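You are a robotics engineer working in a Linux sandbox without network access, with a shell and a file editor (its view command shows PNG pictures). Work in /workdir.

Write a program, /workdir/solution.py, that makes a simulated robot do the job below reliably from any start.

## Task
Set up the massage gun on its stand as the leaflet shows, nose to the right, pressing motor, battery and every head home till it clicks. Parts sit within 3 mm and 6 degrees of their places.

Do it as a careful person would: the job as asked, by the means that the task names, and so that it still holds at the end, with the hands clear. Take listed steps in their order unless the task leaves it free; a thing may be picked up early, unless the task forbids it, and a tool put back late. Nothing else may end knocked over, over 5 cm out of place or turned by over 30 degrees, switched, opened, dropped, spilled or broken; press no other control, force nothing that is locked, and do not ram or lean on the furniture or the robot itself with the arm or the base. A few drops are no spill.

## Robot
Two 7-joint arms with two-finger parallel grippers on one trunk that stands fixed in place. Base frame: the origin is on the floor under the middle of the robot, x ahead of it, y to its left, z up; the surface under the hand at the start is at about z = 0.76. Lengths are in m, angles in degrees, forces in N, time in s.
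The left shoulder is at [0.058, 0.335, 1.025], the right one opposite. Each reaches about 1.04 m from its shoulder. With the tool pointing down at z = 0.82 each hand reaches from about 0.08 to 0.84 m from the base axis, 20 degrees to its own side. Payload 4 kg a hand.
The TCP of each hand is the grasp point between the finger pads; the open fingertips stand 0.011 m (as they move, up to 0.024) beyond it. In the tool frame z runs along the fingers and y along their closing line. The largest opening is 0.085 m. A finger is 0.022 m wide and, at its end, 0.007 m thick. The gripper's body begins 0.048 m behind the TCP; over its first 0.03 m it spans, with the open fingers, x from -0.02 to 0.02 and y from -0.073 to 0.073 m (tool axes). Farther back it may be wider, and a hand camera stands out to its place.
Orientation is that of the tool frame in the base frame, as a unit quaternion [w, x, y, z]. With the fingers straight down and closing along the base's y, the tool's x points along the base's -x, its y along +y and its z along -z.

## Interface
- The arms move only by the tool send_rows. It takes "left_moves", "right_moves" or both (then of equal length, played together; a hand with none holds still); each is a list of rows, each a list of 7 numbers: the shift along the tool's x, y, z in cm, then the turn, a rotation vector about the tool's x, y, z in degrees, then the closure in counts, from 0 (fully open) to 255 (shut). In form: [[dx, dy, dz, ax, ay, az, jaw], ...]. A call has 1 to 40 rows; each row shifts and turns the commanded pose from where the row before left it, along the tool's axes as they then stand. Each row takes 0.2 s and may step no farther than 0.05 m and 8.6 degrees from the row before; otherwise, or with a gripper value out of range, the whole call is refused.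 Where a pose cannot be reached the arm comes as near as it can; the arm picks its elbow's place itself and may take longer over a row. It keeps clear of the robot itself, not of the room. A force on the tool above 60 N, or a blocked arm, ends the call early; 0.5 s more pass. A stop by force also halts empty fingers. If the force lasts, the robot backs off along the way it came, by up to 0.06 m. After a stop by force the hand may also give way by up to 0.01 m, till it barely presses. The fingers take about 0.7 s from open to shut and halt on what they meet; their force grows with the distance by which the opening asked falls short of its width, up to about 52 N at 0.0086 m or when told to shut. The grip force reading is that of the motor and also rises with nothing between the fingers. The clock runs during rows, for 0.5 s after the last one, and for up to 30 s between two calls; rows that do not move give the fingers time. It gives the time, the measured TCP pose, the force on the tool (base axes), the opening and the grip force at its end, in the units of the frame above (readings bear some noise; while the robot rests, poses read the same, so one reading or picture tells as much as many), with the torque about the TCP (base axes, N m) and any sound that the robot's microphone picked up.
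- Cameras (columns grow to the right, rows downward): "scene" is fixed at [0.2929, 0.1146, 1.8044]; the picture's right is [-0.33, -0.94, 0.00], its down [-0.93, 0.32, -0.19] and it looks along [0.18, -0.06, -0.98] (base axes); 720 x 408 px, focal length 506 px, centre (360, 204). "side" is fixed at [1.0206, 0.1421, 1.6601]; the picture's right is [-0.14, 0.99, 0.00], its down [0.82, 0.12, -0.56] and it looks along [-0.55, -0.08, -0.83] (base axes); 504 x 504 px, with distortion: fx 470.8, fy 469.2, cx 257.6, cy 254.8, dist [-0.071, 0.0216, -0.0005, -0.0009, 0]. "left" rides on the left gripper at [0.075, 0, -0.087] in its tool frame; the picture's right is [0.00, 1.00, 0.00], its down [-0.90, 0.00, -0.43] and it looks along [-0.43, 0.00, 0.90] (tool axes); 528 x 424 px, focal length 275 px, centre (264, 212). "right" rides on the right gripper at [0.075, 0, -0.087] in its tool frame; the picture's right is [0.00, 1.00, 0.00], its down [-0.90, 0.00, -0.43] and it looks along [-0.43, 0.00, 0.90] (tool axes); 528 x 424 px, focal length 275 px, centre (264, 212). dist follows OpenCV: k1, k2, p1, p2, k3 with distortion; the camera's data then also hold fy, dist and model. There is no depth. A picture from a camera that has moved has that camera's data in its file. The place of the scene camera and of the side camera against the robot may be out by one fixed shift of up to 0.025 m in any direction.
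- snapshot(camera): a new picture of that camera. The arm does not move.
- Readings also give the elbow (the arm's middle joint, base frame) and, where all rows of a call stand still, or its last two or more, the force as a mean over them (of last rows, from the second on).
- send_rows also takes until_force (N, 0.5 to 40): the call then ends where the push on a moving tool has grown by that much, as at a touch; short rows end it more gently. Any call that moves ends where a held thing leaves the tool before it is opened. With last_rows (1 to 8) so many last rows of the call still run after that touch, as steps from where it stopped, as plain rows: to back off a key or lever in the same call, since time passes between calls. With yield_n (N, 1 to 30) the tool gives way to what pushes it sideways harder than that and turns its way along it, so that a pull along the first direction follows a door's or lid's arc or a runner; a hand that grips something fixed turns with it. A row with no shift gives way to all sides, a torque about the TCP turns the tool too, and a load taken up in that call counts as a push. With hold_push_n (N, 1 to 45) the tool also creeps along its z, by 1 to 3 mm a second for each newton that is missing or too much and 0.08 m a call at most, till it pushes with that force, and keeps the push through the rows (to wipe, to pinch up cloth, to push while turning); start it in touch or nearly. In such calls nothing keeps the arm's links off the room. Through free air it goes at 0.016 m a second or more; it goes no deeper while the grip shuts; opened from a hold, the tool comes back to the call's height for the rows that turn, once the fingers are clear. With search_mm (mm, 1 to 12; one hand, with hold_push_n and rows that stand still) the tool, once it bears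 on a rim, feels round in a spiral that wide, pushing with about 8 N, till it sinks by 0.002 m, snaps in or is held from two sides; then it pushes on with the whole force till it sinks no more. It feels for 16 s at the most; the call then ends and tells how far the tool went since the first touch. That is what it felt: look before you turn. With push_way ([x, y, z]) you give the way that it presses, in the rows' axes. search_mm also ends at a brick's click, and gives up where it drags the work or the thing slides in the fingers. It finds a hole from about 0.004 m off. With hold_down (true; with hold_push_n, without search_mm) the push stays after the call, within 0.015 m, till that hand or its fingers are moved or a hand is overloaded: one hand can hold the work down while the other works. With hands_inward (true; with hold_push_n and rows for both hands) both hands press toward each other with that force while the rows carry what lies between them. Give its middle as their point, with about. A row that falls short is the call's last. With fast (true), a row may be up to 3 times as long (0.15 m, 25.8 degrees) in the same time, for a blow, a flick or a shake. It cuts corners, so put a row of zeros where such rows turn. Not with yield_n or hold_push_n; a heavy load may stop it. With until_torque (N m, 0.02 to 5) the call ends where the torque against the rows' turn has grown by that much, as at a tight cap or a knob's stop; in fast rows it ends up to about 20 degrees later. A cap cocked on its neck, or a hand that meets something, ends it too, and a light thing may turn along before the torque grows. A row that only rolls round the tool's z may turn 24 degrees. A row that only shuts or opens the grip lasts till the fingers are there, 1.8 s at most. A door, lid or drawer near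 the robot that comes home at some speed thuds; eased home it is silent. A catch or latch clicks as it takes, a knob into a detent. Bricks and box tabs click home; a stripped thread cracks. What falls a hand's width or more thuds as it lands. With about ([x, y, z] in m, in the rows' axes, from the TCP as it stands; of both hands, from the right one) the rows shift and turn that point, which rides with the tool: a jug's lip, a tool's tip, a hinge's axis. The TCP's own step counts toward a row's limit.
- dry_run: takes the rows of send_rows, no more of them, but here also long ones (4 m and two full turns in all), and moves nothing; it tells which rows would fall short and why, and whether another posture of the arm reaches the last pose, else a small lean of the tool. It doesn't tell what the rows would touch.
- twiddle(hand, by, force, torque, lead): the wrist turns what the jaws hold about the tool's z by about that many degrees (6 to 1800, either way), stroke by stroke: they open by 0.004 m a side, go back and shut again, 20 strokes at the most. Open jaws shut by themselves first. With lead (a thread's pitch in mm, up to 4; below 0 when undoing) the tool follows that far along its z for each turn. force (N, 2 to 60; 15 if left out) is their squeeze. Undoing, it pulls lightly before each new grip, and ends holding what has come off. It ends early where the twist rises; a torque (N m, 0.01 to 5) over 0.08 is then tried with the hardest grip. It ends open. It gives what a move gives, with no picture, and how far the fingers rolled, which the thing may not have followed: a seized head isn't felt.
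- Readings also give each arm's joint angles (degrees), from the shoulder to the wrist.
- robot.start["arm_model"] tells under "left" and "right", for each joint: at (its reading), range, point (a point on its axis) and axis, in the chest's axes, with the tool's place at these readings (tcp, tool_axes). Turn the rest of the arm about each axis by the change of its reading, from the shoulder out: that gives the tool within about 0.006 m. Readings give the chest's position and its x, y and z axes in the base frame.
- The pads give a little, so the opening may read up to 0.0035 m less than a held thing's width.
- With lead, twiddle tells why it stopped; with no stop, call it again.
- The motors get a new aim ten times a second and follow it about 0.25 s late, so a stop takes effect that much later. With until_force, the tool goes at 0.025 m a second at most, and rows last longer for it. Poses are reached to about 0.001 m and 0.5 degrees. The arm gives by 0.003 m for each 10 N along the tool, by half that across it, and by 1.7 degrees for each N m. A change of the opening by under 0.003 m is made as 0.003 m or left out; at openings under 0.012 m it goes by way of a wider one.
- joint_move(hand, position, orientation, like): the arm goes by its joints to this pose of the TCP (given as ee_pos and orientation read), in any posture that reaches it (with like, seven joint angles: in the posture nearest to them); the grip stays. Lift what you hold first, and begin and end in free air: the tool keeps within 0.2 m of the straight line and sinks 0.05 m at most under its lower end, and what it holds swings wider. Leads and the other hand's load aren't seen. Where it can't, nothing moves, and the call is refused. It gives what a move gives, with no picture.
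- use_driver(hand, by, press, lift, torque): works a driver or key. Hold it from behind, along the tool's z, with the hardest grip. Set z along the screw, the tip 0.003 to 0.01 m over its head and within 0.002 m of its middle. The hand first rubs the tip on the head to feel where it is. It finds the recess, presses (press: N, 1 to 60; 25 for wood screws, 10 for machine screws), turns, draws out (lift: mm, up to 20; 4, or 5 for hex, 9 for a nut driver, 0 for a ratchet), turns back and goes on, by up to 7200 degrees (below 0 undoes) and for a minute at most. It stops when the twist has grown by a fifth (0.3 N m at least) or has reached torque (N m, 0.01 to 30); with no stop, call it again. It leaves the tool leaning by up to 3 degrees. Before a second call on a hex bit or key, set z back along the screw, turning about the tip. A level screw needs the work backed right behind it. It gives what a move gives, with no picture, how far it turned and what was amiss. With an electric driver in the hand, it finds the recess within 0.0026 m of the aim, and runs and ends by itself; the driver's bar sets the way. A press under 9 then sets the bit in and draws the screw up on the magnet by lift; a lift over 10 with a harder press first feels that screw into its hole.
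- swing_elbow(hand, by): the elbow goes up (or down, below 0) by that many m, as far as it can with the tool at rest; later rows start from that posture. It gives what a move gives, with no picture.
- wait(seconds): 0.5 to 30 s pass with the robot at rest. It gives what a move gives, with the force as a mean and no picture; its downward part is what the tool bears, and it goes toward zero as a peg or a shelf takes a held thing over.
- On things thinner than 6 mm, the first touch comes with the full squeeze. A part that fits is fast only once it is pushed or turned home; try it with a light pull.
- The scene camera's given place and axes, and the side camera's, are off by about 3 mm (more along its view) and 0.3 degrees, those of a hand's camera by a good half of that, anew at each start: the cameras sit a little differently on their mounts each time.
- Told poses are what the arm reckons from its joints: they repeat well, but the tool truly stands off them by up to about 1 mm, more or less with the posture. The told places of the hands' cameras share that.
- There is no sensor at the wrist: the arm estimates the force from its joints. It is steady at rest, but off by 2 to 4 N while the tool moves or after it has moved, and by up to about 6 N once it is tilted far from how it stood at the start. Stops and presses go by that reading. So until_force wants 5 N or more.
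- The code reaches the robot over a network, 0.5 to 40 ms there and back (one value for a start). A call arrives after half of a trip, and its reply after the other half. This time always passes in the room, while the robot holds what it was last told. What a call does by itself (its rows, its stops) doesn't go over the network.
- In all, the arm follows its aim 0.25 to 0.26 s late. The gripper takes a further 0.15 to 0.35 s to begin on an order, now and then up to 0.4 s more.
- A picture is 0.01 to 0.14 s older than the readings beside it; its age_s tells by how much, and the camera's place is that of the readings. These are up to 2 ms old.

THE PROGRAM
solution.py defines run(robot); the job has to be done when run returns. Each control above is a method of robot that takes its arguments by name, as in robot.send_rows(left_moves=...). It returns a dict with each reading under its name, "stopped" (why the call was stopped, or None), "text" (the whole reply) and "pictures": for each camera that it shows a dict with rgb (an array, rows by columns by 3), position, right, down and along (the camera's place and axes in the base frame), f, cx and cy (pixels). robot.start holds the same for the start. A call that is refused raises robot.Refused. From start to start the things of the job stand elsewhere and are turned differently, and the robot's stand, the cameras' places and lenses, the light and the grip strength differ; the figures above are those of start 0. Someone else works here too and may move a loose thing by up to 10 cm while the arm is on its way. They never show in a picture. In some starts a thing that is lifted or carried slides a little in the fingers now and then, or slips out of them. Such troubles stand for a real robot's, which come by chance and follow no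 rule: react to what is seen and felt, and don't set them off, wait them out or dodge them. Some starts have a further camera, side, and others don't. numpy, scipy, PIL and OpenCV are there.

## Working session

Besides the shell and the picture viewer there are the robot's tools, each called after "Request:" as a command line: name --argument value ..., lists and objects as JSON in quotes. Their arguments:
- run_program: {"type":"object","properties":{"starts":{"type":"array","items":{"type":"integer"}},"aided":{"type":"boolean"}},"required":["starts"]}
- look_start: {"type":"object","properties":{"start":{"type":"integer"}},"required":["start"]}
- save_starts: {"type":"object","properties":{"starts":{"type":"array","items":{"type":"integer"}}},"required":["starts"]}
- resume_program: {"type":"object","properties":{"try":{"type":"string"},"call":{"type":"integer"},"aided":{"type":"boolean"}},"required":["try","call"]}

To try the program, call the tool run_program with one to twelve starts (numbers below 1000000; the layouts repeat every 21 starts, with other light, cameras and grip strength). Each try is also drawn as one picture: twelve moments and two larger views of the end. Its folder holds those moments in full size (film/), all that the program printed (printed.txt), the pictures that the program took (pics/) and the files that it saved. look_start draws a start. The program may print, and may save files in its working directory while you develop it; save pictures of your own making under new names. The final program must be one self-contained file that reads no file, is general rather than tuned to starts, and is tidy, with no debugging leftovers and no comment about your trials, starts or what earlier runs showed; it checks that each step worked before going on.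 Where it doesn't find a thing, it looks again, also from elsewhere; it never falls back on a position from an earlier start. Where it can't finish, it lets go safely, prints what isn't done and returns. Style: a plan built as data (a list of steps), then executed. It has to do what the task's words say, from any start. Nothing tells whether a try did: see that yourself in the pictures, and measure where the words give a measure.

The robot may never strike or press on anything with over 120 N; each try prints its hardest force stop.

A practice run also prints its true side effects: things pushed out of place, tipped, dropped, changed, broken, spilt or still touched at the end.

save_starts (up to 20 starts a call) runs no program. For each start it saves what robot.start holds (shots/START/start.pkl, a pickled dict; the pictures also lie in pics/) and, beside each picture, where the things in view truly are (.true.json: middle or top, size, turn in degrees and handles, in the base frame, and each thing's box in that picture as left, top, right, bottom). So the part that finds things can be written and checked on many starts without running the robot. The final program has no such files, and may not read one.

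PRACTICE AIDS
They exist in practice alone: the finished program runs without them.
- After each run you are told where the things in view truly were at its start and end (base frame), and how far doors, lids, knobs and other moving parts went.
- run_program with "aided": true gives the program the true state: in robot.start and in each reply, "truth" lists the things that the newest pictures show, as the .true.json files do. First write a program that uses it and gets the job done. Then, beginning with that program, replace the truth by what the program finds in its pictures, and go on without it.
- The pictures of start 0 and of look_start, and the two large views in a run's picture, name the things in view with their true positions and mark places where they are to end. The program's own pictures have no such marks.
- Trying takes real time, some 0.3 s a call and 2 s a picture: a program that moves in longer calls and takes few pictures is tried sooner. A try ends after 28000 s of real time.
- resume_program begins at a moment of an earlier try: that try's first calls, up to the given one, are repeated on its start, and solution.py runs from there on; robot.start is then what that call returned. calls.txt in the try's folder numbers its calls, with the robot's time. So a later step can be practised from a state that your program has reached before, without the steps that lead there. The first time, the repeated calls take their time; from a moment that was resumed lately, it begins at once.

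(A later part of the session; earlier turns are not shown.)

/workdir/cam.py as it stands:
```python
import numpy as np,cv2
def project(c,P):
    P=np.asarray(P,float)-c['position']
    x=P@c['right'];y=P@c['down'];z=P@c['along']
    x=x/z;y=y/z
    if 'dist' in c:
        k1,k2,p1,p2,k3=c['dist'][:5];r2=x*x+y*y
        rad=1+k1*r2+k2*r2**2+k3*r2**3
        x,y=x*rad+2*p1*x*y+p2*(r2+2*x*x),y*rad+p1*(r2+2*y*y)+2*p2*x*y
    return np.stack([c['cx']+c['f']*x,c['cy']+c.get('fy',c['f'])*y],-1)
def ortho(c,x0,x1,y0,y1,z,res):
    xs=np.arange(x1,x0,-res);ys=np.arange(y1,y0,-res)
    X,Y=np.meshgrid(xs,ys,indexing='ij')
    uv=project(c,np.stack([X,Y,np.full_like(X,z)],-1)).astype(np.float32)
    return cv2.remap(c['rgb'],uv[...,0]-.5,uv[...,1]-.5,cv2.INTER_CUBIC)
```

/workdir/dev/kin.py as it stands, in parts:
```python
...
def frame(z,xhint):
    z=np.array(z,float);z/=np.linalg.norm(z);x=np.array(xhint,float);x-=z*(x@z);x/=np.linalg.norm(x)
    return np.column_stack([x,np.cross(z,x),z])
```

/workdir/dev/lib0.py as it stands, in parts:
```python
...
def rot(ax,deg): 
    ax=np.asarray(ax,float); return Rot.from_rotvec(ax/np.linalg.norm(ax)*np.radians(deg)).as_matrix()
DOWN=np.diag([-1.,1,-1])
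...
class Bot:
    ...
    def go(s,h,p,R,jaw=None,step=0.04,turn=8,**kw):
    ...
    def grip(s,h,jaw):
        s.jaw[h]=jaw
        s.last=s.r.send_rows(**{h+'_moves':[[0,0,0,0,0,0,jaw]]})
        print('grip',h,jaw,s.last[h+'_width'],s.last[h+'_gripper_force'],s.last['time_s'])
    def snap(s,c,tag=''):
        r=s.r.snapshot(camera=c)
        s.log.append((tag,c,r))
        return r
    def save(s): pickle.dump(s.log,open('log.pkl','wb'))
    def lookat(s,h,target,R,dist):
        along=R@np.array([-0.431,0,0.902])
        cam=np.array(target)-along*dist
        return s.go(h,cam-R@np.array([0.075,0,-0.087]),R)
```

View /workdir/v/a.png

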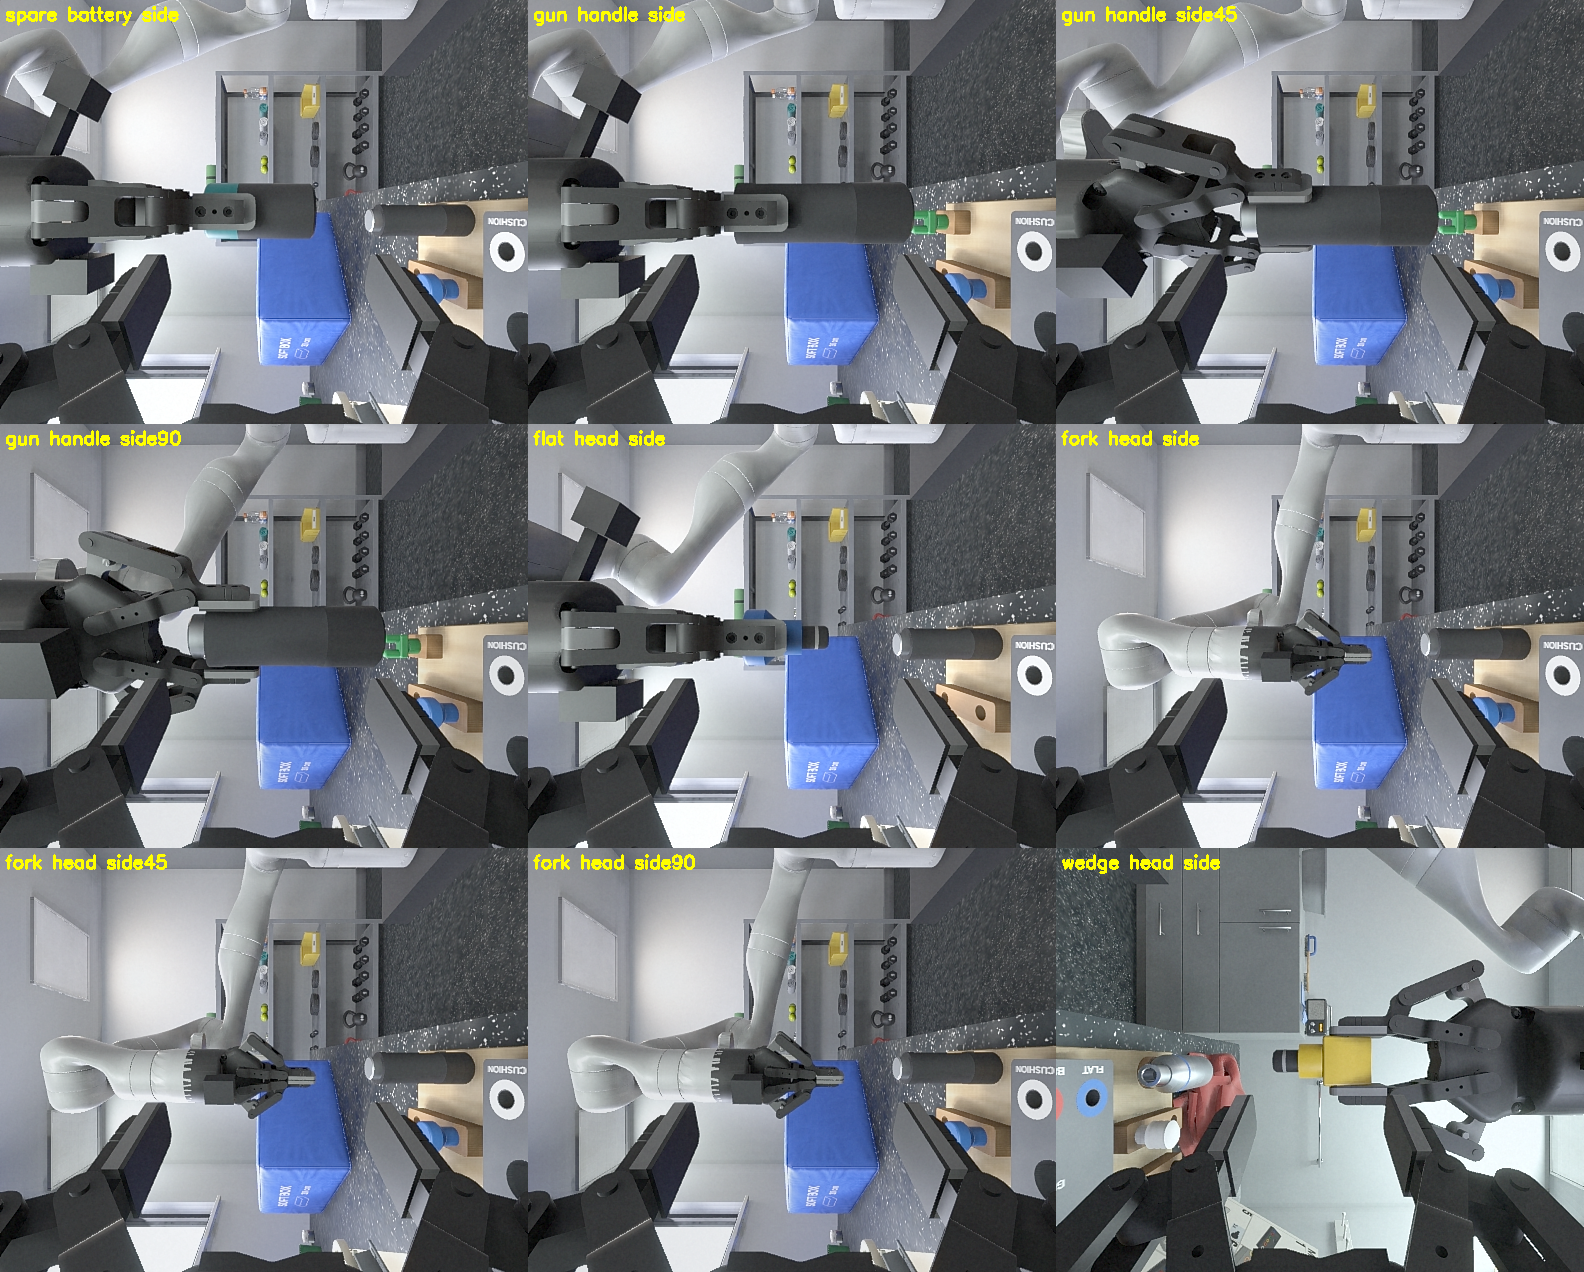

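View /workdir/v/b.png

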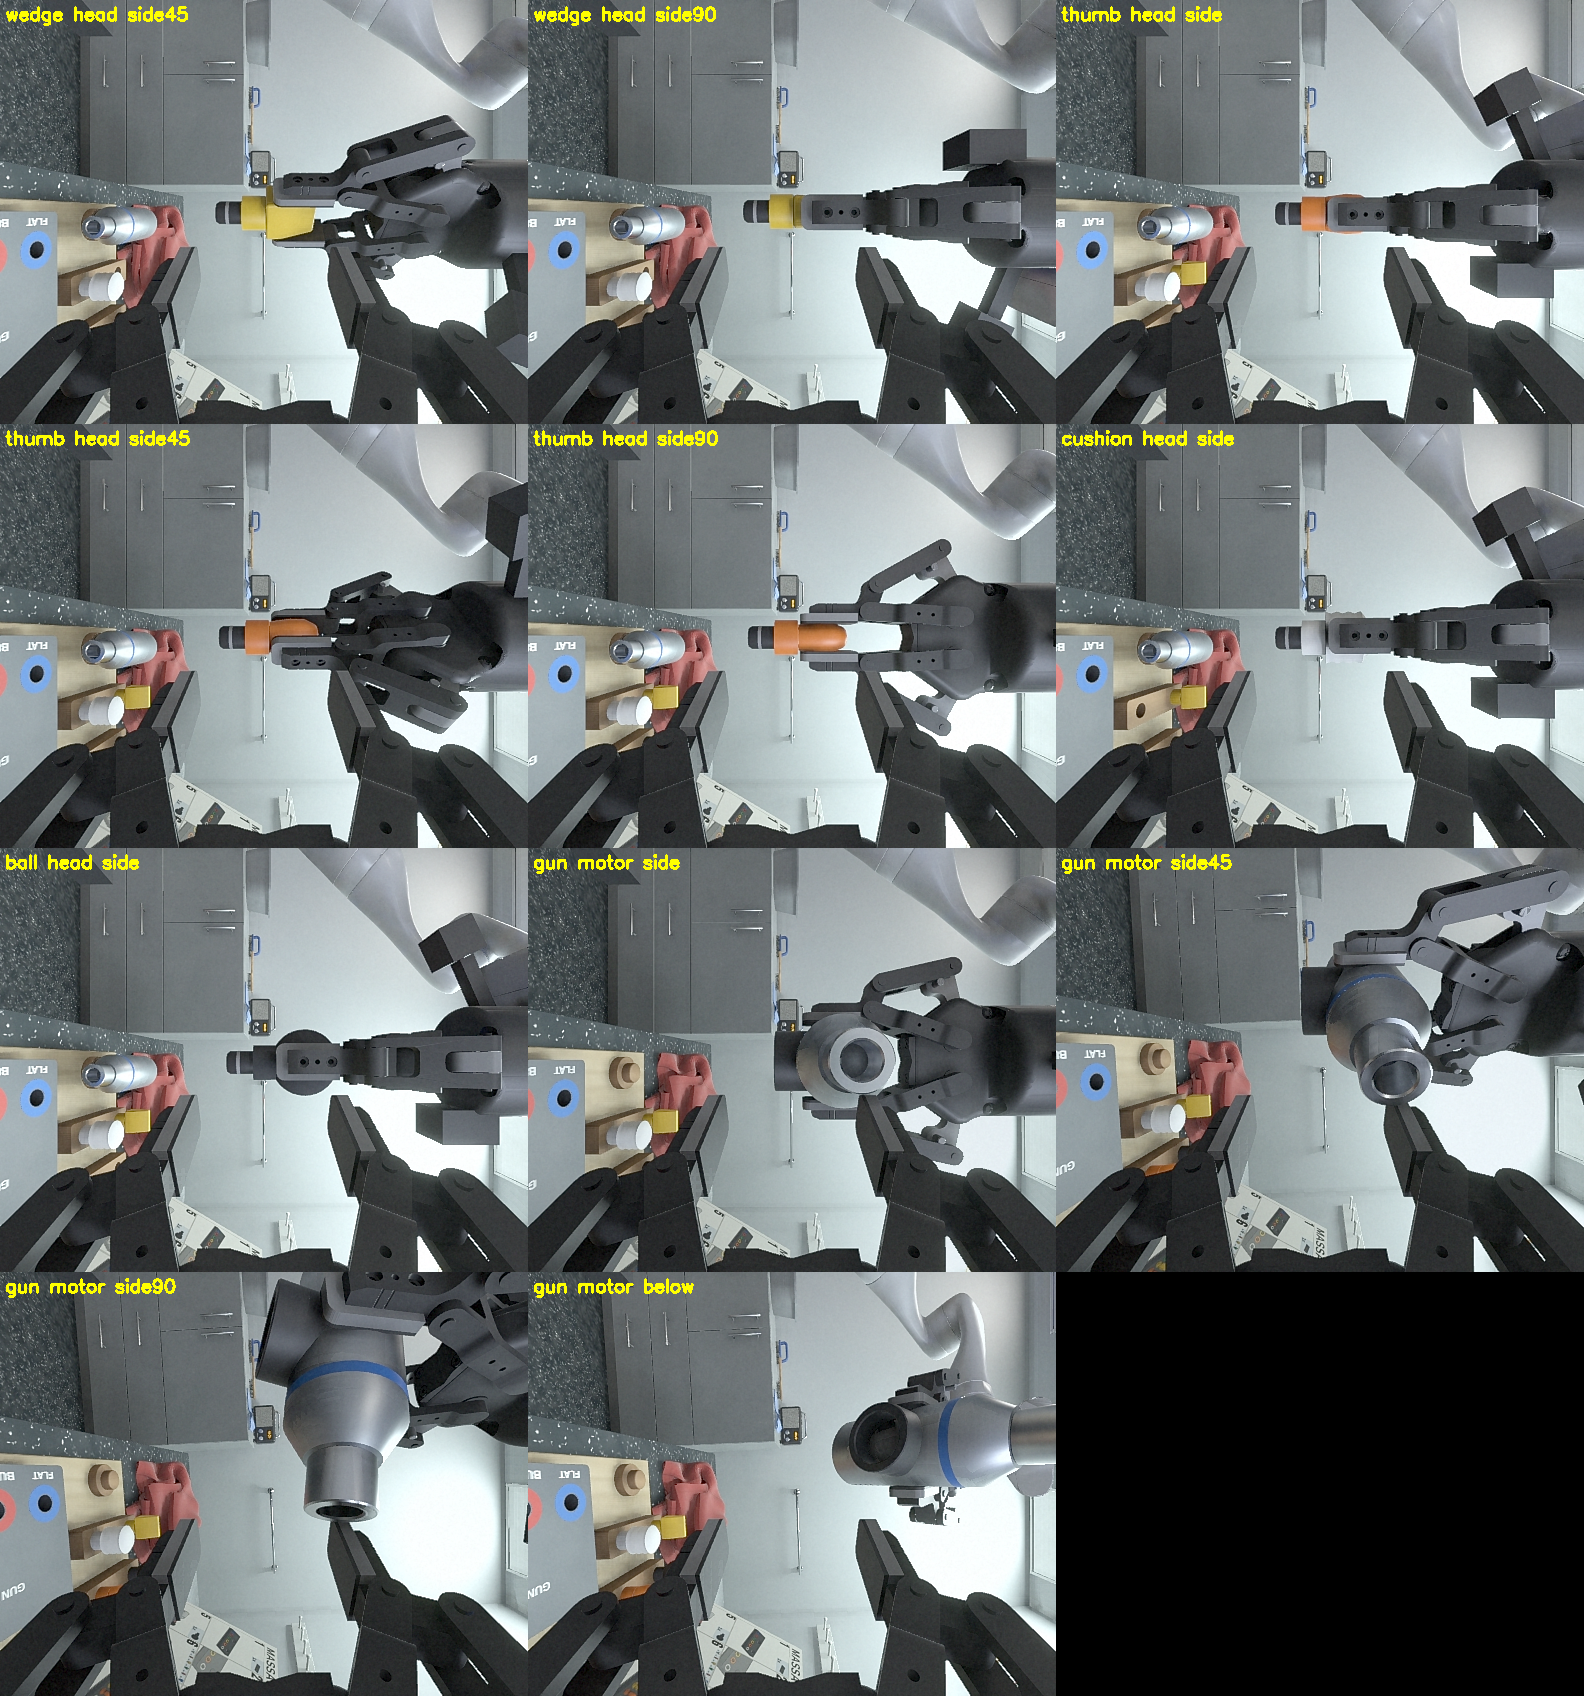

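View /workdir/v/c.png

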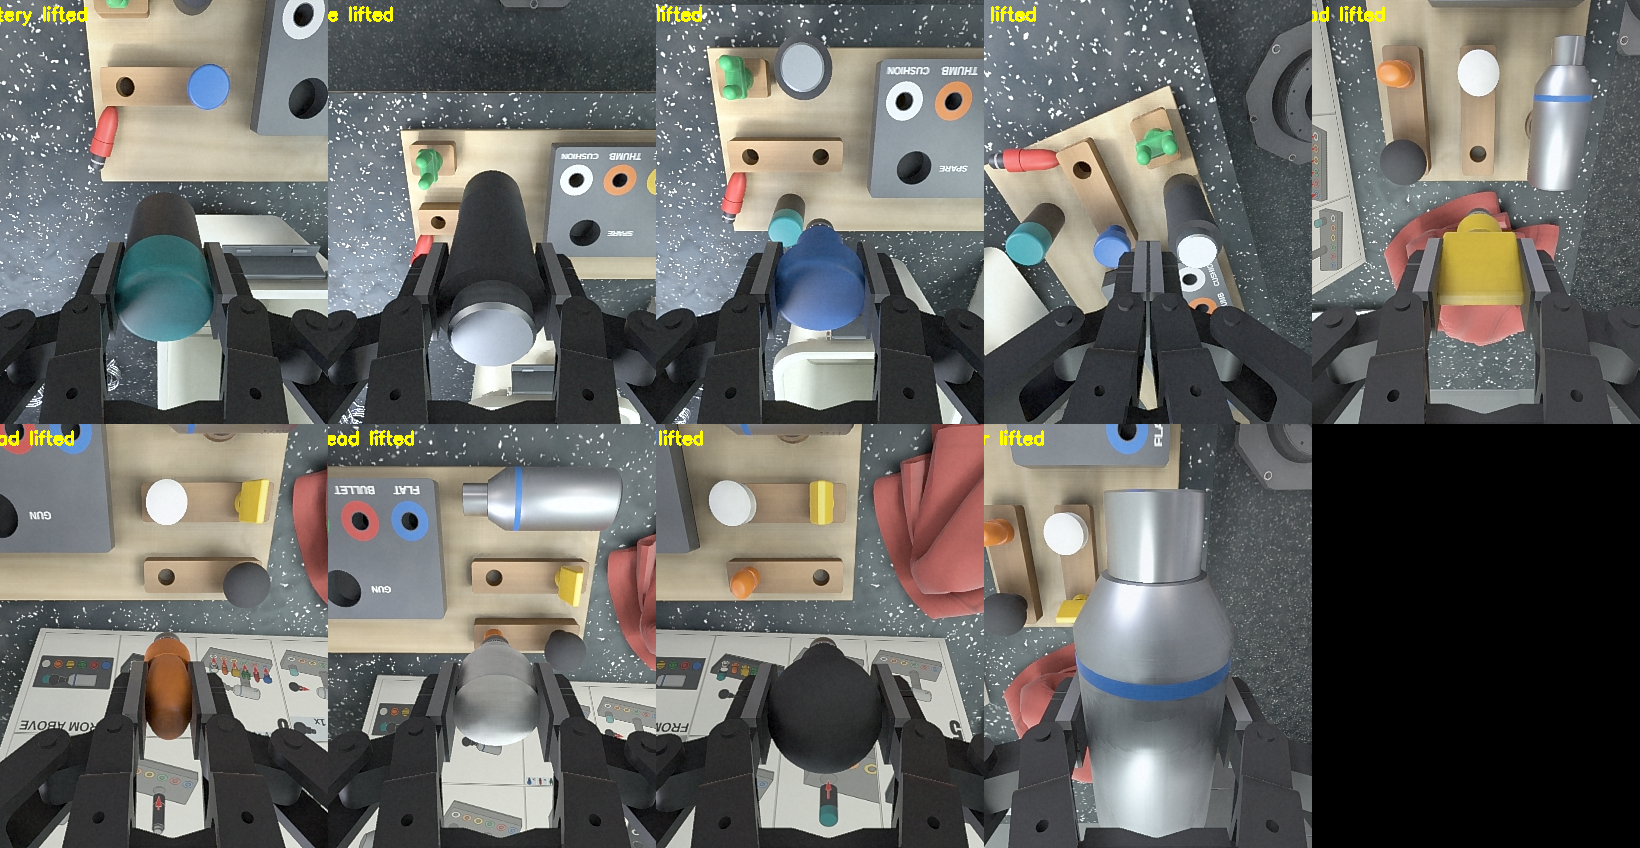

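```bash
cd /workdir; sed -n 1,200p runs/005_start15/printed.txt | grep -n "" | sed -n '1,4p;40,54p' | cut -c1-300; cat > rect.py <<'E'
import numpy as np,cv2
from cam import project
def rect(c,O,U,V,ur,vr,res=0.0002,grid=0.005,gam=0.6):
    us=np.arange(ur[0],ur[1],res);vs=np.arange(vr[1],vr[0],-res)
    P=np.array(O)+us[None,:,None]*np.array(U)+vs[:,None,None]*np.array(V)
    uv=project(c,P).astype(np.float32)
    im=cv2.remap(c['rgb'],uv[...,0]-.5,uv[...,1]-.5,cv2.INTER_CUBIC)[:,:,::-1].copy()
    im=(255*(im/255.)**gam).astype(np.uint8)
    if grid:
        for u in np.arange(np.ceil(ur[0]/grid)*grid,ur[1],grid):
            for v in np.arange(np.ceil(vr[0]/grid)*grid,vr[1],grid):
                x=int(round((u-ur[0])/res));y=int(round((vr[1]-v)/res))
                cv2.circle(im,(x,y),1,(255,0,255),-1)
        for v in np.arange(np.ceil(vr[0]/grid/2)*grid*2,vr[1],grid*2):
            cv2.putText(im,'%d'%round(v*1000),(0,int((vr[1]-v)/res)+4),0,0.4,(0,255,255),1)
        for u in np.arange(np.ceil(ur[0]/grid/2)*grid*2,ur[1],grid*2):
            cv2.putText(im,'%d'%round(u*1000),(int((u-ur[0])/res)-8,12),0,0.4,(0,255,255),1)
    return im
E
python3 -c "
import pickle,cv2,numpy as np
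from rect import *
L=pickle.load(open('runs/005_start15/log.pkl','rb'))
D={t:r['pictures'][c] for t,c,r in L}
gz={'spare battery':(0.835,.774,.03),'gun handle':(0.875,.774,.03),'flat head':(0.832,.78,.03),'wedge head':(.842,.78,.13),'thumb head':(.84,.78,.13),'cushion head':(.838,.78,.13),'ball head':(.835,.78,.13)}
S=[]
for k in ['spare battery side','flat head side','wedge head side','wedge head side45','wedge head side90','thumb head side','thumb head side45','thumb head side90','cushion head side','ball head side']:
    g,f,y=gz[k[:k.index(' side')]]
    S.append(rect(D[k],[0.5,y,1.06-(g-f)],[1,0,0],[0,0,1],(-.035,.035),(-.01,.09)))
cv2.imwrite('v/a.png',np.vstack([np.hstack(S[:5]),np.hstack(S[5:])]))
S=[rect(D['gun handle side90'],[0.5,.03,1.06-(.875-.774)],[1,0,0],[0,0,1],(-.07,.07),(-.01,.29),res=0.0003),
rect(D['flat head side'],[0.5,.03,1.06],[1,0,0],[0,0,1],(-.12,.07),(-.05,.25),res=0.0003),
rect(D['thumb head side90'],[0.5,.13,1.06],[1,0,0],[0,0,1],(-.08,.08),(-.05,.25),res=0.0003)]
S=[s[:1000] for s in S]
cv2.imwrite('v/b.png',np.hstack(S))
"
```

```text
1:go left [0.4 0.4 1.1] err [ 0.4 -0.6 -0.1] [ 0.     -0.1146  0.1146] None t 1.9 F [0.4, -2.3, -1.1] q [-72.2, 24.2, -88.1, 90.0, 24.2, 89.1, 163.9] []
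2:go left [0.5301 0.1091 1.03  ] err [-1.2077  0.6736  0.8   ] [ 0.0969  0.0612 -0.0762] None t 5.6 F [2.7, -0.3, -2.0] q [-31.7, 99.2, -106.0, 68.5, 16.4, 81.6, 168.6] []
3:go right [ 0.667 -0.165  0.98 ] err [0.1 0.3 1.8] [ 0.     -0.1146 -0.1146] None t 8.3 F [-0.9, -0.7, -0.3] q [8.8, 49.8, -19.0, 43.4, 14.4, 88.4, 158.2] []
4:go right [ 0.667 -0.165  0.98 ] err [-0.6 -0.2 -1.8] [0. 0. 0.] None t 9.7 F [-0.9, -0.5, -0.7] q [8.6, 49.8, -19.1, 44.1, 14.5, 87.8, 158.2] []
40:go right [ 0.515 -0.205  0.843] err [ 14.7  19.4 136.2] [  0.2445  -0.8964 -21.9205] None t 74.6 F [0.3, -0.1, 0.0] q [-15.2, 75.3, -116.6, 82.0, 78.5, 117.4, 175.2] []
41:grip right 255 0.0 39.6 76.3
42:go right [ 0.515 -0.205  1.02 ] err [ 13.6  19.8 -40.9] [  0.2445  -0.8964 -21.9205] None t 77.1 F [0.4, 0.1, -0.3] q [-15.2, 75.3, -116.6, 82.1, 78.4, 117.4, 175.0] []
43:go right [0.5  0.03 1.06] err [  24.6 -196.9  -74.3] [  0.1628  -0.8141 -20.1095] None t 77.9 F [-0.1, 0.2, 0.2] q [-12.9, 74.2, -116.1, 80.9, 77.7, 117.1, 175.4] []
44:go right [0.5  0.03 1.06] err [  23.3 -195.4  -73.4] [  0.5312  -0.6125 -64.5363] None t 78.6 F [-0.2, -0.3, 0.0] q [-12.8, 74.1, -116.1, 81.0, 77.6, 117.1, 175.6] []
45:go right [0.5  0.03 1.06] err [  22.5 -193.8  -73.5] [   0.8044   -0.4022 -109.5354] None t 79.4 F [0.0, -0.6, 0.7] q [-12.6, 74.1, -116.0, 81.0, 77.5, 117.1, 175.4] []
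46:go right [ 0.515 -0.205  1.02 ] err [  6.2  40.3 -33.3] [  0.1628  -1.302  -19.1236] None t 80.2 F [-0.1, 0.4, -0.6] q [-12.8, 74.0, -116.1, 81.8, 77.6, 117.0, 175.4] []
47:go right [ 0.515 -0.205  0.883] err [ 5.  38.3 98.4] [  0.6513  -1.3026 -18.6438] None t 80.9 F [-0.4, -0.9, 0.2] q [-13.2, 75.2, -117.2, 83.1, 78.3, 117.3, 175.2] []
48:go right [ 0.515 -0.205  0.844] err [  2.   35.9 125.6] [  0.4882  -1.302  -17.6578] None t 81.9 F [-0.5, 1.0, -0.5] q [-13.5, 76.8, -117.6, 85.1, 79.1, 117.4, 175.2] []
49:grip right 75 0.0607 0.1 83.4
50:go right [ 0.515 -0.205  1.02 ] err [  1.2  36.2 -49.1] [  0.4881  -1.4644 -17.0846] None t 84.2 F [-1.2, -0.3, -0.1] q [-13.5, 76.7, -117.7, 85.2, 79.0, 117.4, 175.5] []
51:go right [ 0.4 -0.3  1.1] err [-0.9 -0.4 -0.5] [ 0.1146  0.     -0.3438] None t 86.7 F [-0.5, 0.2, 0.0] q [-51.2, 41.3, -108.2, 91.2, 39.6, 100.9, 126.2] []
52:go left [0.5  0.35 1.1 ] err [ 0.  -0.7 -1.3] [-0.1146  0.      0.    ] None t 90.4 F [-0.2, -0.8, -3.0] q [-43.9, 42.9, -91.1, 74.2, 44.1, 102.1, 144.0] []
53:go right [0.5301 0.0509 1.03  ] err [1.0923 0.1264 0.6   ] [0.1223 0.1939 0.3313] None t 93.3 F [2.0, 2.5, 4.4] q [-14.0, 102.6, -113.7, 66.0, 27.5, 70.2, 163.3] []
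54:go left [0.595 0.375 0.98 ] err [ 0.4 -0.8 -0.4] [0.     0.3242 0.1621] None t 96.4 F [0.8, 0.2, -0.5] q [-32.7, 46.8, -60.8, 70.1, 39.7, 84.4, 67.0] []
```

View /workdir/v/a.png

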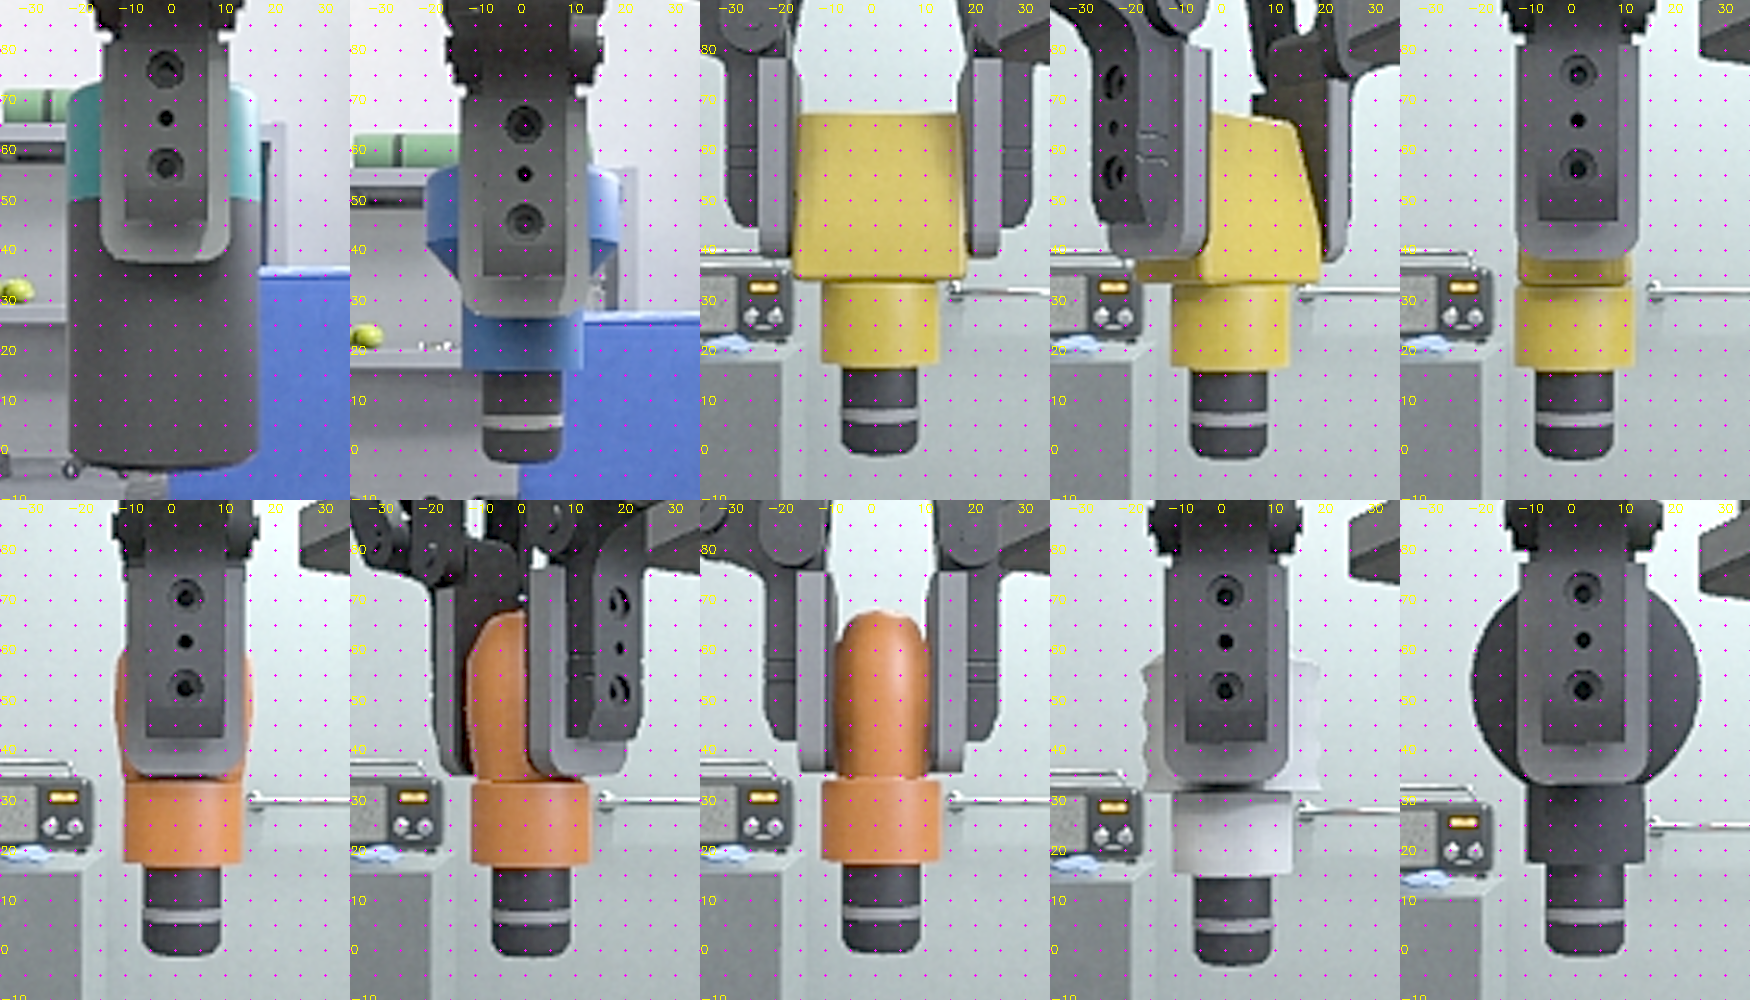

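View /workdir/v/b.png

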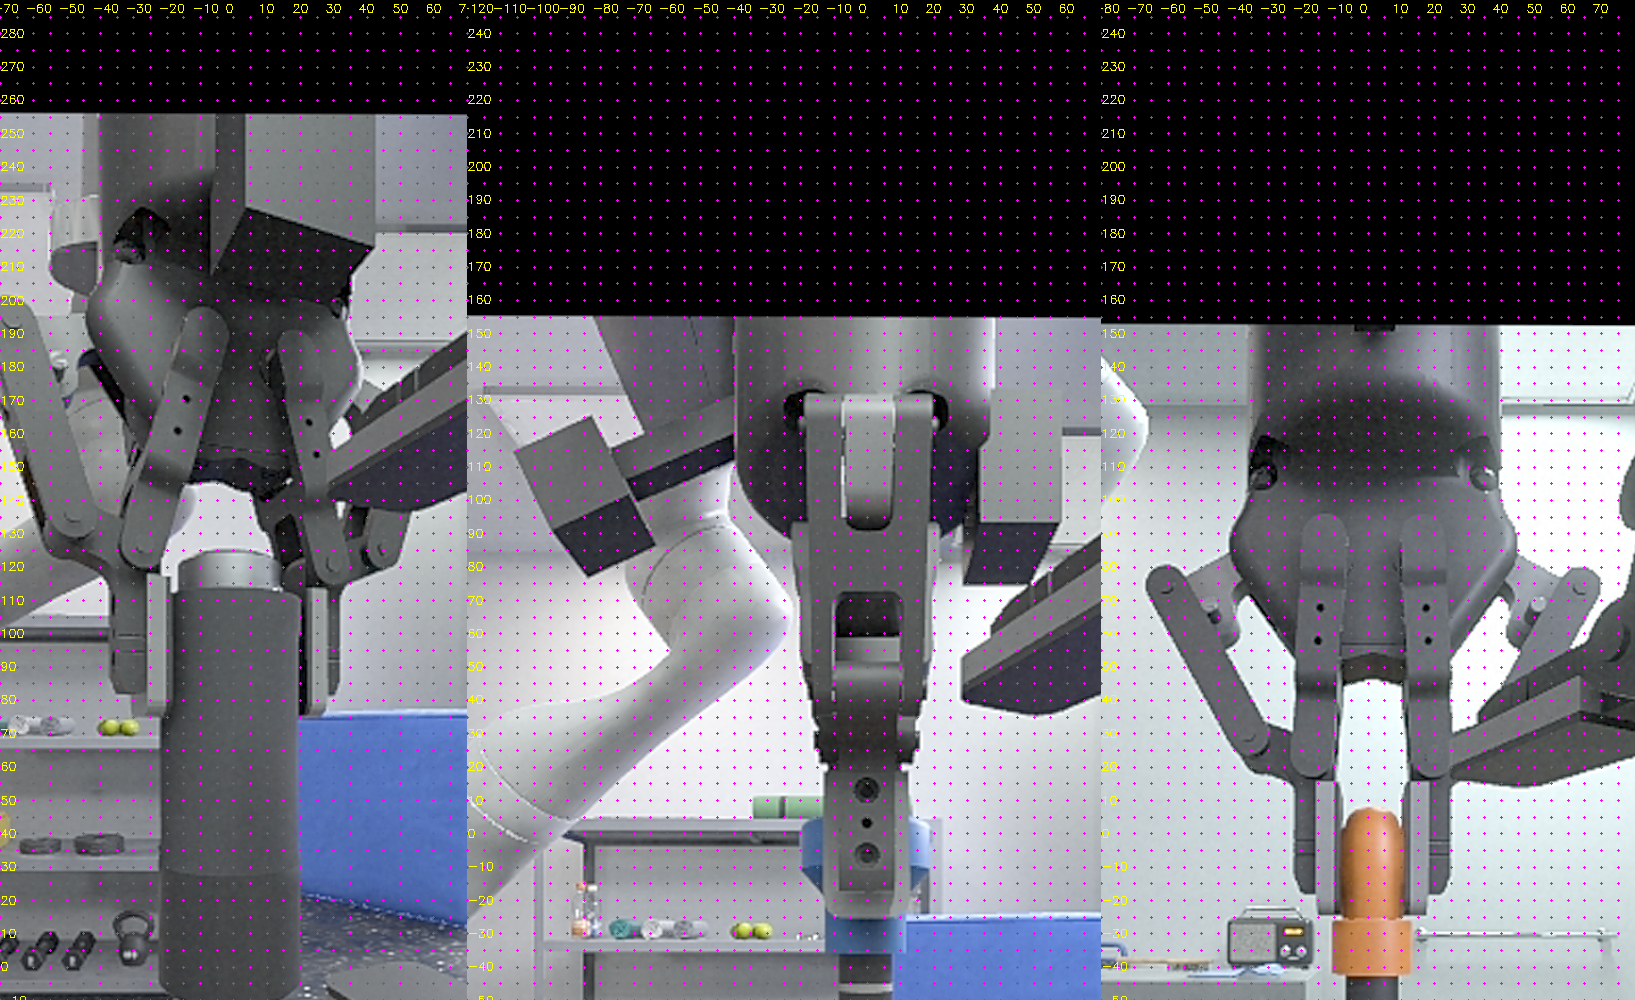

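```bash
cd /workdir; cat > dev/e3.py <<'E'
def run(robot):
    b=Bot(robot)
    T={t['name']:t for t in robot.start['truth']}
    def jaw(w): return int(np.clip((0.0852-w)/0.000333,0,255))
    def look(h,target,along,xhint,dist,tag):
        b.lookat(h,target,frame(along,xhint)@rot(Y,25.5),dist); b.snap(h,tag)
    b.go('right',[0.4,-0.45,1.1],DOWN)
    for y in (0.085,0.17,0.0):
        look('left',[0.57,y,0.806],[0,0,-1],[-1,0,0],0.24,'stand')
    b.go('left',[0.55,0.085,1.0],rot(Z,90)@DOWN)
    look('left',[0.57,0.085,0.806],[0,0,-1],[0,-1,0],0.24,'stand')
    b.go('left',[0.55,0.085,1.0],rot(Z,170)@DOWN)
    look('left',[0.57,0.085,0.806],[0,0,-1],[1,-0.1,0],0.3,'stand')
    b.go('left',[0.55,0.2,1.0],rot(Z,90)@DOWN)
    b.go('left',[0.55,0.3,1.0],DOWN)
    look('left',[0.55,0.34,0.82],[0,0,-1],[-1,0,0],0.2,'motor')
    look('left',[0.517,0.34,0.82],[1,0,-0.5],[-1,0,0.1],0.18,'motor')
    b.go('left',[0.45,0.45,1.1],DOWN)
    look('right',[0.62,-0.2,0.79],[0,0,-1],[-1,0,0],0.22,'right')
    look('right',[0.648,-0.232,0.786],[0,0.3,-1],[-1,0,0],0.18,'bullet')
    b.go('right',[0.515,-0.25,1.0],rot(Z,-90)@DOWN,jaw(0.06))
    b.go('right',[0.515,-0.205,0.98],rot(Z,-90)@DOWN)
    b.go('right',[0.515,-0.205,0.86],rot(Z,-90)@DOWN)
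    b.grip('right',255)
    b.go('right',[0.515,-0.205,1.06],rot(Z,-90)@DOWN); b.snap('right','fork held')
    b.go('right',[0.5,-0.1,1.06],rot(Z,-90)@DOWN)
    look('left',[0.5,-0.1,1.02],[0,-1,0],[-1,0,0],0.19,'fork0')
    b.go('right',[0.5,-0.1,1.06],rot(Z,-135)@DOWN); b.snap('left','fork45')
    b.go('right',[0.5,-0.1,1.06],rot(Z,-180)@DOWN); b.snap('left','fork90')
    look('left',[0.5,-0.1,1.18],[0,-1,0],[-1,0,0],0.4,'hand180')
    b.go('right',[0.5,-0.1,1.06],rot(Z,-90)@DOWN); b.snap('left','hand90')
    b.go('right',[0.515,-0.205,1.0],rot(Z,-90)@DOWN)
    b.go('right',[0.515,-0.205,0.861],rot(Z,-90)@DOWN)
    b.grip('right',0)
    b.go('right',[0.515,-0.205,1.06],rot(Z,-90)@DOWN)
    b.go('right',[0.5,-0.1,1.06],rot(Z,-90)@DOWN); b.snap('left','hand90 open')
    b.grip('right',100); b.snap('left','hand90 100')
    b.grip('right',255); b.snap('left','hand90 255')
    b.go('right',[0.5,-0.1,1.06],DOWN); b.snap('left','hand0')
    b.save()
E
sed -i "s/s.log.append((tag,c,r))/s.log.append((tag,c,r,s.last))/" dev/lib0.py
cat dev/lib0.py dev/kin.py dev/e3.py > solution.py
```

```text
(no output)
```

Request:
run_program --starts '[15]' --aided true

```text
start 15: the program ran to its end; ended at 74 s after 53 calls; force stops 0; side effects: none; picture: runs/006_start15/film.png
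truly, at the start (base frame, m): gun stand middle [0.57, 0.085, 0.79], turned -90.0 degrees; gun handle middle [0.51, -0.138, 0.836], turned 172.0 degrees; gun motor middle [0.517, 0.344, 0.819], turned -90.0 degrees; spare battery middle [0.667, -0.165, 0.81], turned -90.0 degrees; flat head middle [0.595, -0.125, 0.808], turned 0.0 degrees; bullet head middle [0.648, -0.232, 0.786], turned 161.0 degrees; fork head middle [0.515, -0.205, 0.815], turned 0.0 degrees; wedge head middle [0.595, 0.375, 0.814], turned 0.0 degrees; thumb head middle [0.67, 0.295, 0.814], turned 0.0 degrees; cushion head middle [0.595, 0.295, 0.812], turned 0.0 degrees; ball head middle [0.67, 0.375, 0.818], turned 0.0 degrees; grey latch tongue middle [0.723, -0.074, 0.904], turned to 0.0 degrees (shut 0.0, open 20.0); A-marked box front latch middle [0.733, -0.074, 0.911], turned to 165.0 degrees (shut 0.0, open 165.0); drying board middle [0.595, 0.085, 0.779], turned -90.0 degrees; red gym shorts middle [0.602, 0.566, 0.79], its own corners (two of the hem, then the upper outer ends) [[0.558, 0.453, 0.785], [0.531, 0.568, 0.761], [0.678, 0.602, 0.762], [0.578, 0.432, 0.767]], the middle of its top edge [0.725, 0.531, 0.776], 19% lying open
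truly, at the end (base frame, m): gun stand middle [0.57, 0.085, 0.79], turned -90.0 degrees; gun handle middle [0.51, -0.138, 0.836], turned 172.0 degrees; gun motor middle [0.517, 0.344, 0.819], turned -90.0 degrees; spare battery middle [0.667, -0.165, 0.81], turned -90.0 degrees; flat head middle [0.595, -0.125, 0.808], turned 0.0 degrees; bullet head middle [0.648, -0.234, 0.786], turned -124.0 degrees; fork head middle [0.515, -0.205, 0.816], turned 0.0 degrees; wedge head middle [0.595, 0.375, 0.814], turned 0.0 degrees; thumb head middle [0.67, 0.295, 0.814], turned 0.0 degrees; cushion head middle [0.595, 0.295, 0.812], turned 0.0 degrees; ball head middle [0.67, 0.375, 0.818], turned 0.0 degrees; grey latch tongue middle [0.723, -0.074, 0.904], turned to 0.0 degrees (shut 0.0, open 20.0); A-marked box front latch middle [0.733, -0.074, 0.911], turned to 165.0 degrees (shut 0.0, open 165.0); drying board middle [0.595, 0.085, 0.779], turned -90.0 degrees; A-marked box middle [0.873, -0.074, 0.848], turned 0.0 degrees
truly, parts that move: grey latch tongue turns from 0 (shut) to 20 (open) degrees: 0 at the start, 0 to 0 on the way, 0 at the end; A-marked box front latch turns from 0 (shut) to 165 (open) degrees: 165 at the start, 165 to 165 on the way, 165 at the end; kitchen scale tare button slides from 0 (shut) to 2 (open) mm: -0 at the start, -0 to -0 on the way, -0 at the end
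 117.6, 172.6] []
go right [ 0.515 -0.25   1.   ] err [-0.7 -0.9 -0.6] [ 0.2431 -0.081  -0.1621] None t 39.5 F [0.1, 0.7, -0.5] q [13.0, 22.8, 5.0, 86.5, -2.4, 70.6, 82.3] []
go right [ 0.515 -0.205  0.98 ] err [ 0.6  0.6 -0.4] [-0.3239  0.162  -0.081 ] None t 40.4 F [-0.5, -0.5, -0.4] q [19.2, 25.5, 5.7, 86.1, -2.4, 68.7, 76.7] []
go right [ 0.515 -0.205  0.86 ] err [0.  0.6 0.6] [ 0.081  -0.2429  0.4049] None t 41.8 F [0.0, -0.6, 0.1] q [17.8, 33.5, 3.9, 97.3, -2.8, 49.0, 77.7] []
grip right 255 0.0353 50.0 43.8
go right [ 0.515 -0.205  1.06 ] err [ 0.8 -0.2  0. ] [-0.081  0.081 -0.081] None t 45.4 F [-0.6, -0.5, -1.0] q [18.6, 22.5, 5.1, 75.5, -1.9, 82.1, 76.3] []
go right [ 0.5  -0.1   1.06] err [ 0.   0.2 -1.1] [ 0.    -0.162 -0.081] None t 46.5 F [0.6, -0.6, -0.4] q [28.9, 25.9, 2.3, 70.5, -1.0, 83.6, 63.2] []
go left [ 0.5301 -0.0209  1.02  ] err [-1.3077  0.4736 -0.5   ] [0.1148 0.1402 0.0028] None t 50.5 F [1.0, -0.6, -1.8] q [-19.1, 100.5, -106.4, 68.2, 20.3, 69.9, 168.1] []
go right [ 0.5  -0.1   1.06] err [-0.1 -0.2  1. ] [0.    0.    0.178] None t 52.3 F [0.3, -0.2, -1.0] q [35.3, 25.9, 13.2, 70.5, -5.8, 84.2, 22.4] []
go right [ 0.5  -0.1   1.06] err [ 0.   0.1 -0.1] [0.2292 0.     0.3438] None t 54.0 F [-1.1, -0.6, -1.3] q [40.3, 26.3, 21.8, 71.0, -9.7, 84.3, -19.3] []
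go left [0.53   0.1891 1.18  ] err [ 0.7379 -1.3596 -0.9   ] [-0.2192  0.1326 -0.2342] None t 56.7 F [1.8, -2.4, -1.1] q [-34.0, 87.5, -115.5, 58.7, 10.3, 92.4, 157.0] []
go right [ 0.5  -0.1   1.06] err [ 0.2  0.2 -0.3] [-0.      0.1621 -0.1621] None t 59.7 F [0.7, 0.8, -0.3] q [29.1, 26.0, 2.9, 70.3, -1.3, 83.9, 63.5] []
go right [ 0.515 -0.205  1.   ] err [-0.7 -0.7  0.5] [ 0.081   0.081  -0.3242] None t 61.1 F [-0.5, -0.5, -0.7] q [17.5, 24.2, 3.7, 84.1, -1.8, 71.8, 76.2] []
go right [ 0.515 -0.205  0.861] err [ 0.6  0.  -0.3] [-0.1621 -0.      0.1621] None t 62.4 F [-0.2, -0.2, -0.3] q [18.1, 33.7, 4.1, 97.0, -2.7, 49.5, 77.3] []
grip right 0 0.0848 0.2 63.7
go right [ 0.515 -0.205  1.06 ] err [-0.3 -0.2  0.4] [-0.2431 -0.081   0.1621] None t 65.4 F [-1.0, 0.2, -0.5] q [18.5, 22.3, 4.9, 75.8, -1.7, 81.9, 76.5] []
go right [ 0.5  -0.1   1.06] err [ 0.8 -0.2  0. ] [0.    0.    0.081] None t 67.3 F [-0.2, -0.8, 0.2] q [28.6, 26.0, 2.1, 70.2, -0.9, 83.9, 63.5] []
grip right 100 0.0521 0.1 69.4
grip right 255 0.0 36.5 71.1
go right [ 0.5  -0.1   1.06] err [ 0.5  0.5 -0.1] [ 0.3438 -0.2292 -0.2292] None t 74.1 F [-0.1, 0.5, 0.0] q [17.4, 26.9, -16.8, 70.1, 7.3, 83.7, 146.6] []
```

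```bash
cd /workdir; python3 -c "
import pickle,cv2,numpy as np
from rect import *
L=pickle.load(open('runs/006_start15/log.pkl','rb'))
print([l[0] for l in L])
P=[l[2]['pictures'][l[1]] for l in L]
cv2.imwrite('v/a.png',np.vstack([rect(P[i],[0.57,0.085,0.806],[0,-1,0],[1,0,0],(-.17,.17),(-.085,.085),res=0.0002) for i in (0,3)]))
S=[rect(P[i],[0.5,-0.1,1.06-0.08],[1,0,0],[0,0,1],(-.035,.035),(-.01,.09)) for i in (10,11,12)]
S.append(rect(P[8],[0.648,-0.233,0.786],[0,-1,0],[1,0,0],(-.05,.05),(-.05,.05)))
S2=[rect(P[5],[0.517,0.344,0.826],[0,-1,0],[1,0,0],(-.07,.085),(-.05,.05))[:500,:775],rect(P[6],[0.517,0.344,0.826],[0,-1,0],[0.447,0,0.894],(-.07,.085),(-.06,.04))[:500,:775]]
A=np.hstack([s[:500] for s in S])[:,:1550]
cv2.imwrite('v/b.png',np.vstack([A,np.hstack(S2)]))
S=[rect(P[i],[0.5,-0.1,1.06],[1,0,0],[0,0,1],(-.12,.12),(-.05,.38),res=0.0005,grid=0.01) for i in (13,15,17,18)]
cv2.imwrite('v/c.png',np.hstack(S))
"
```

```text
['stand', 'stand', 'stand', 'stand', 'stand', 'motor', 'motor', 'right', 'bullet', 'fork held', 'fork0', 'fork45', 'fork90', 'hand180', 'hand90', 'hand90 open', 'hand90 100', 'hand90 255', 'hand0']
```

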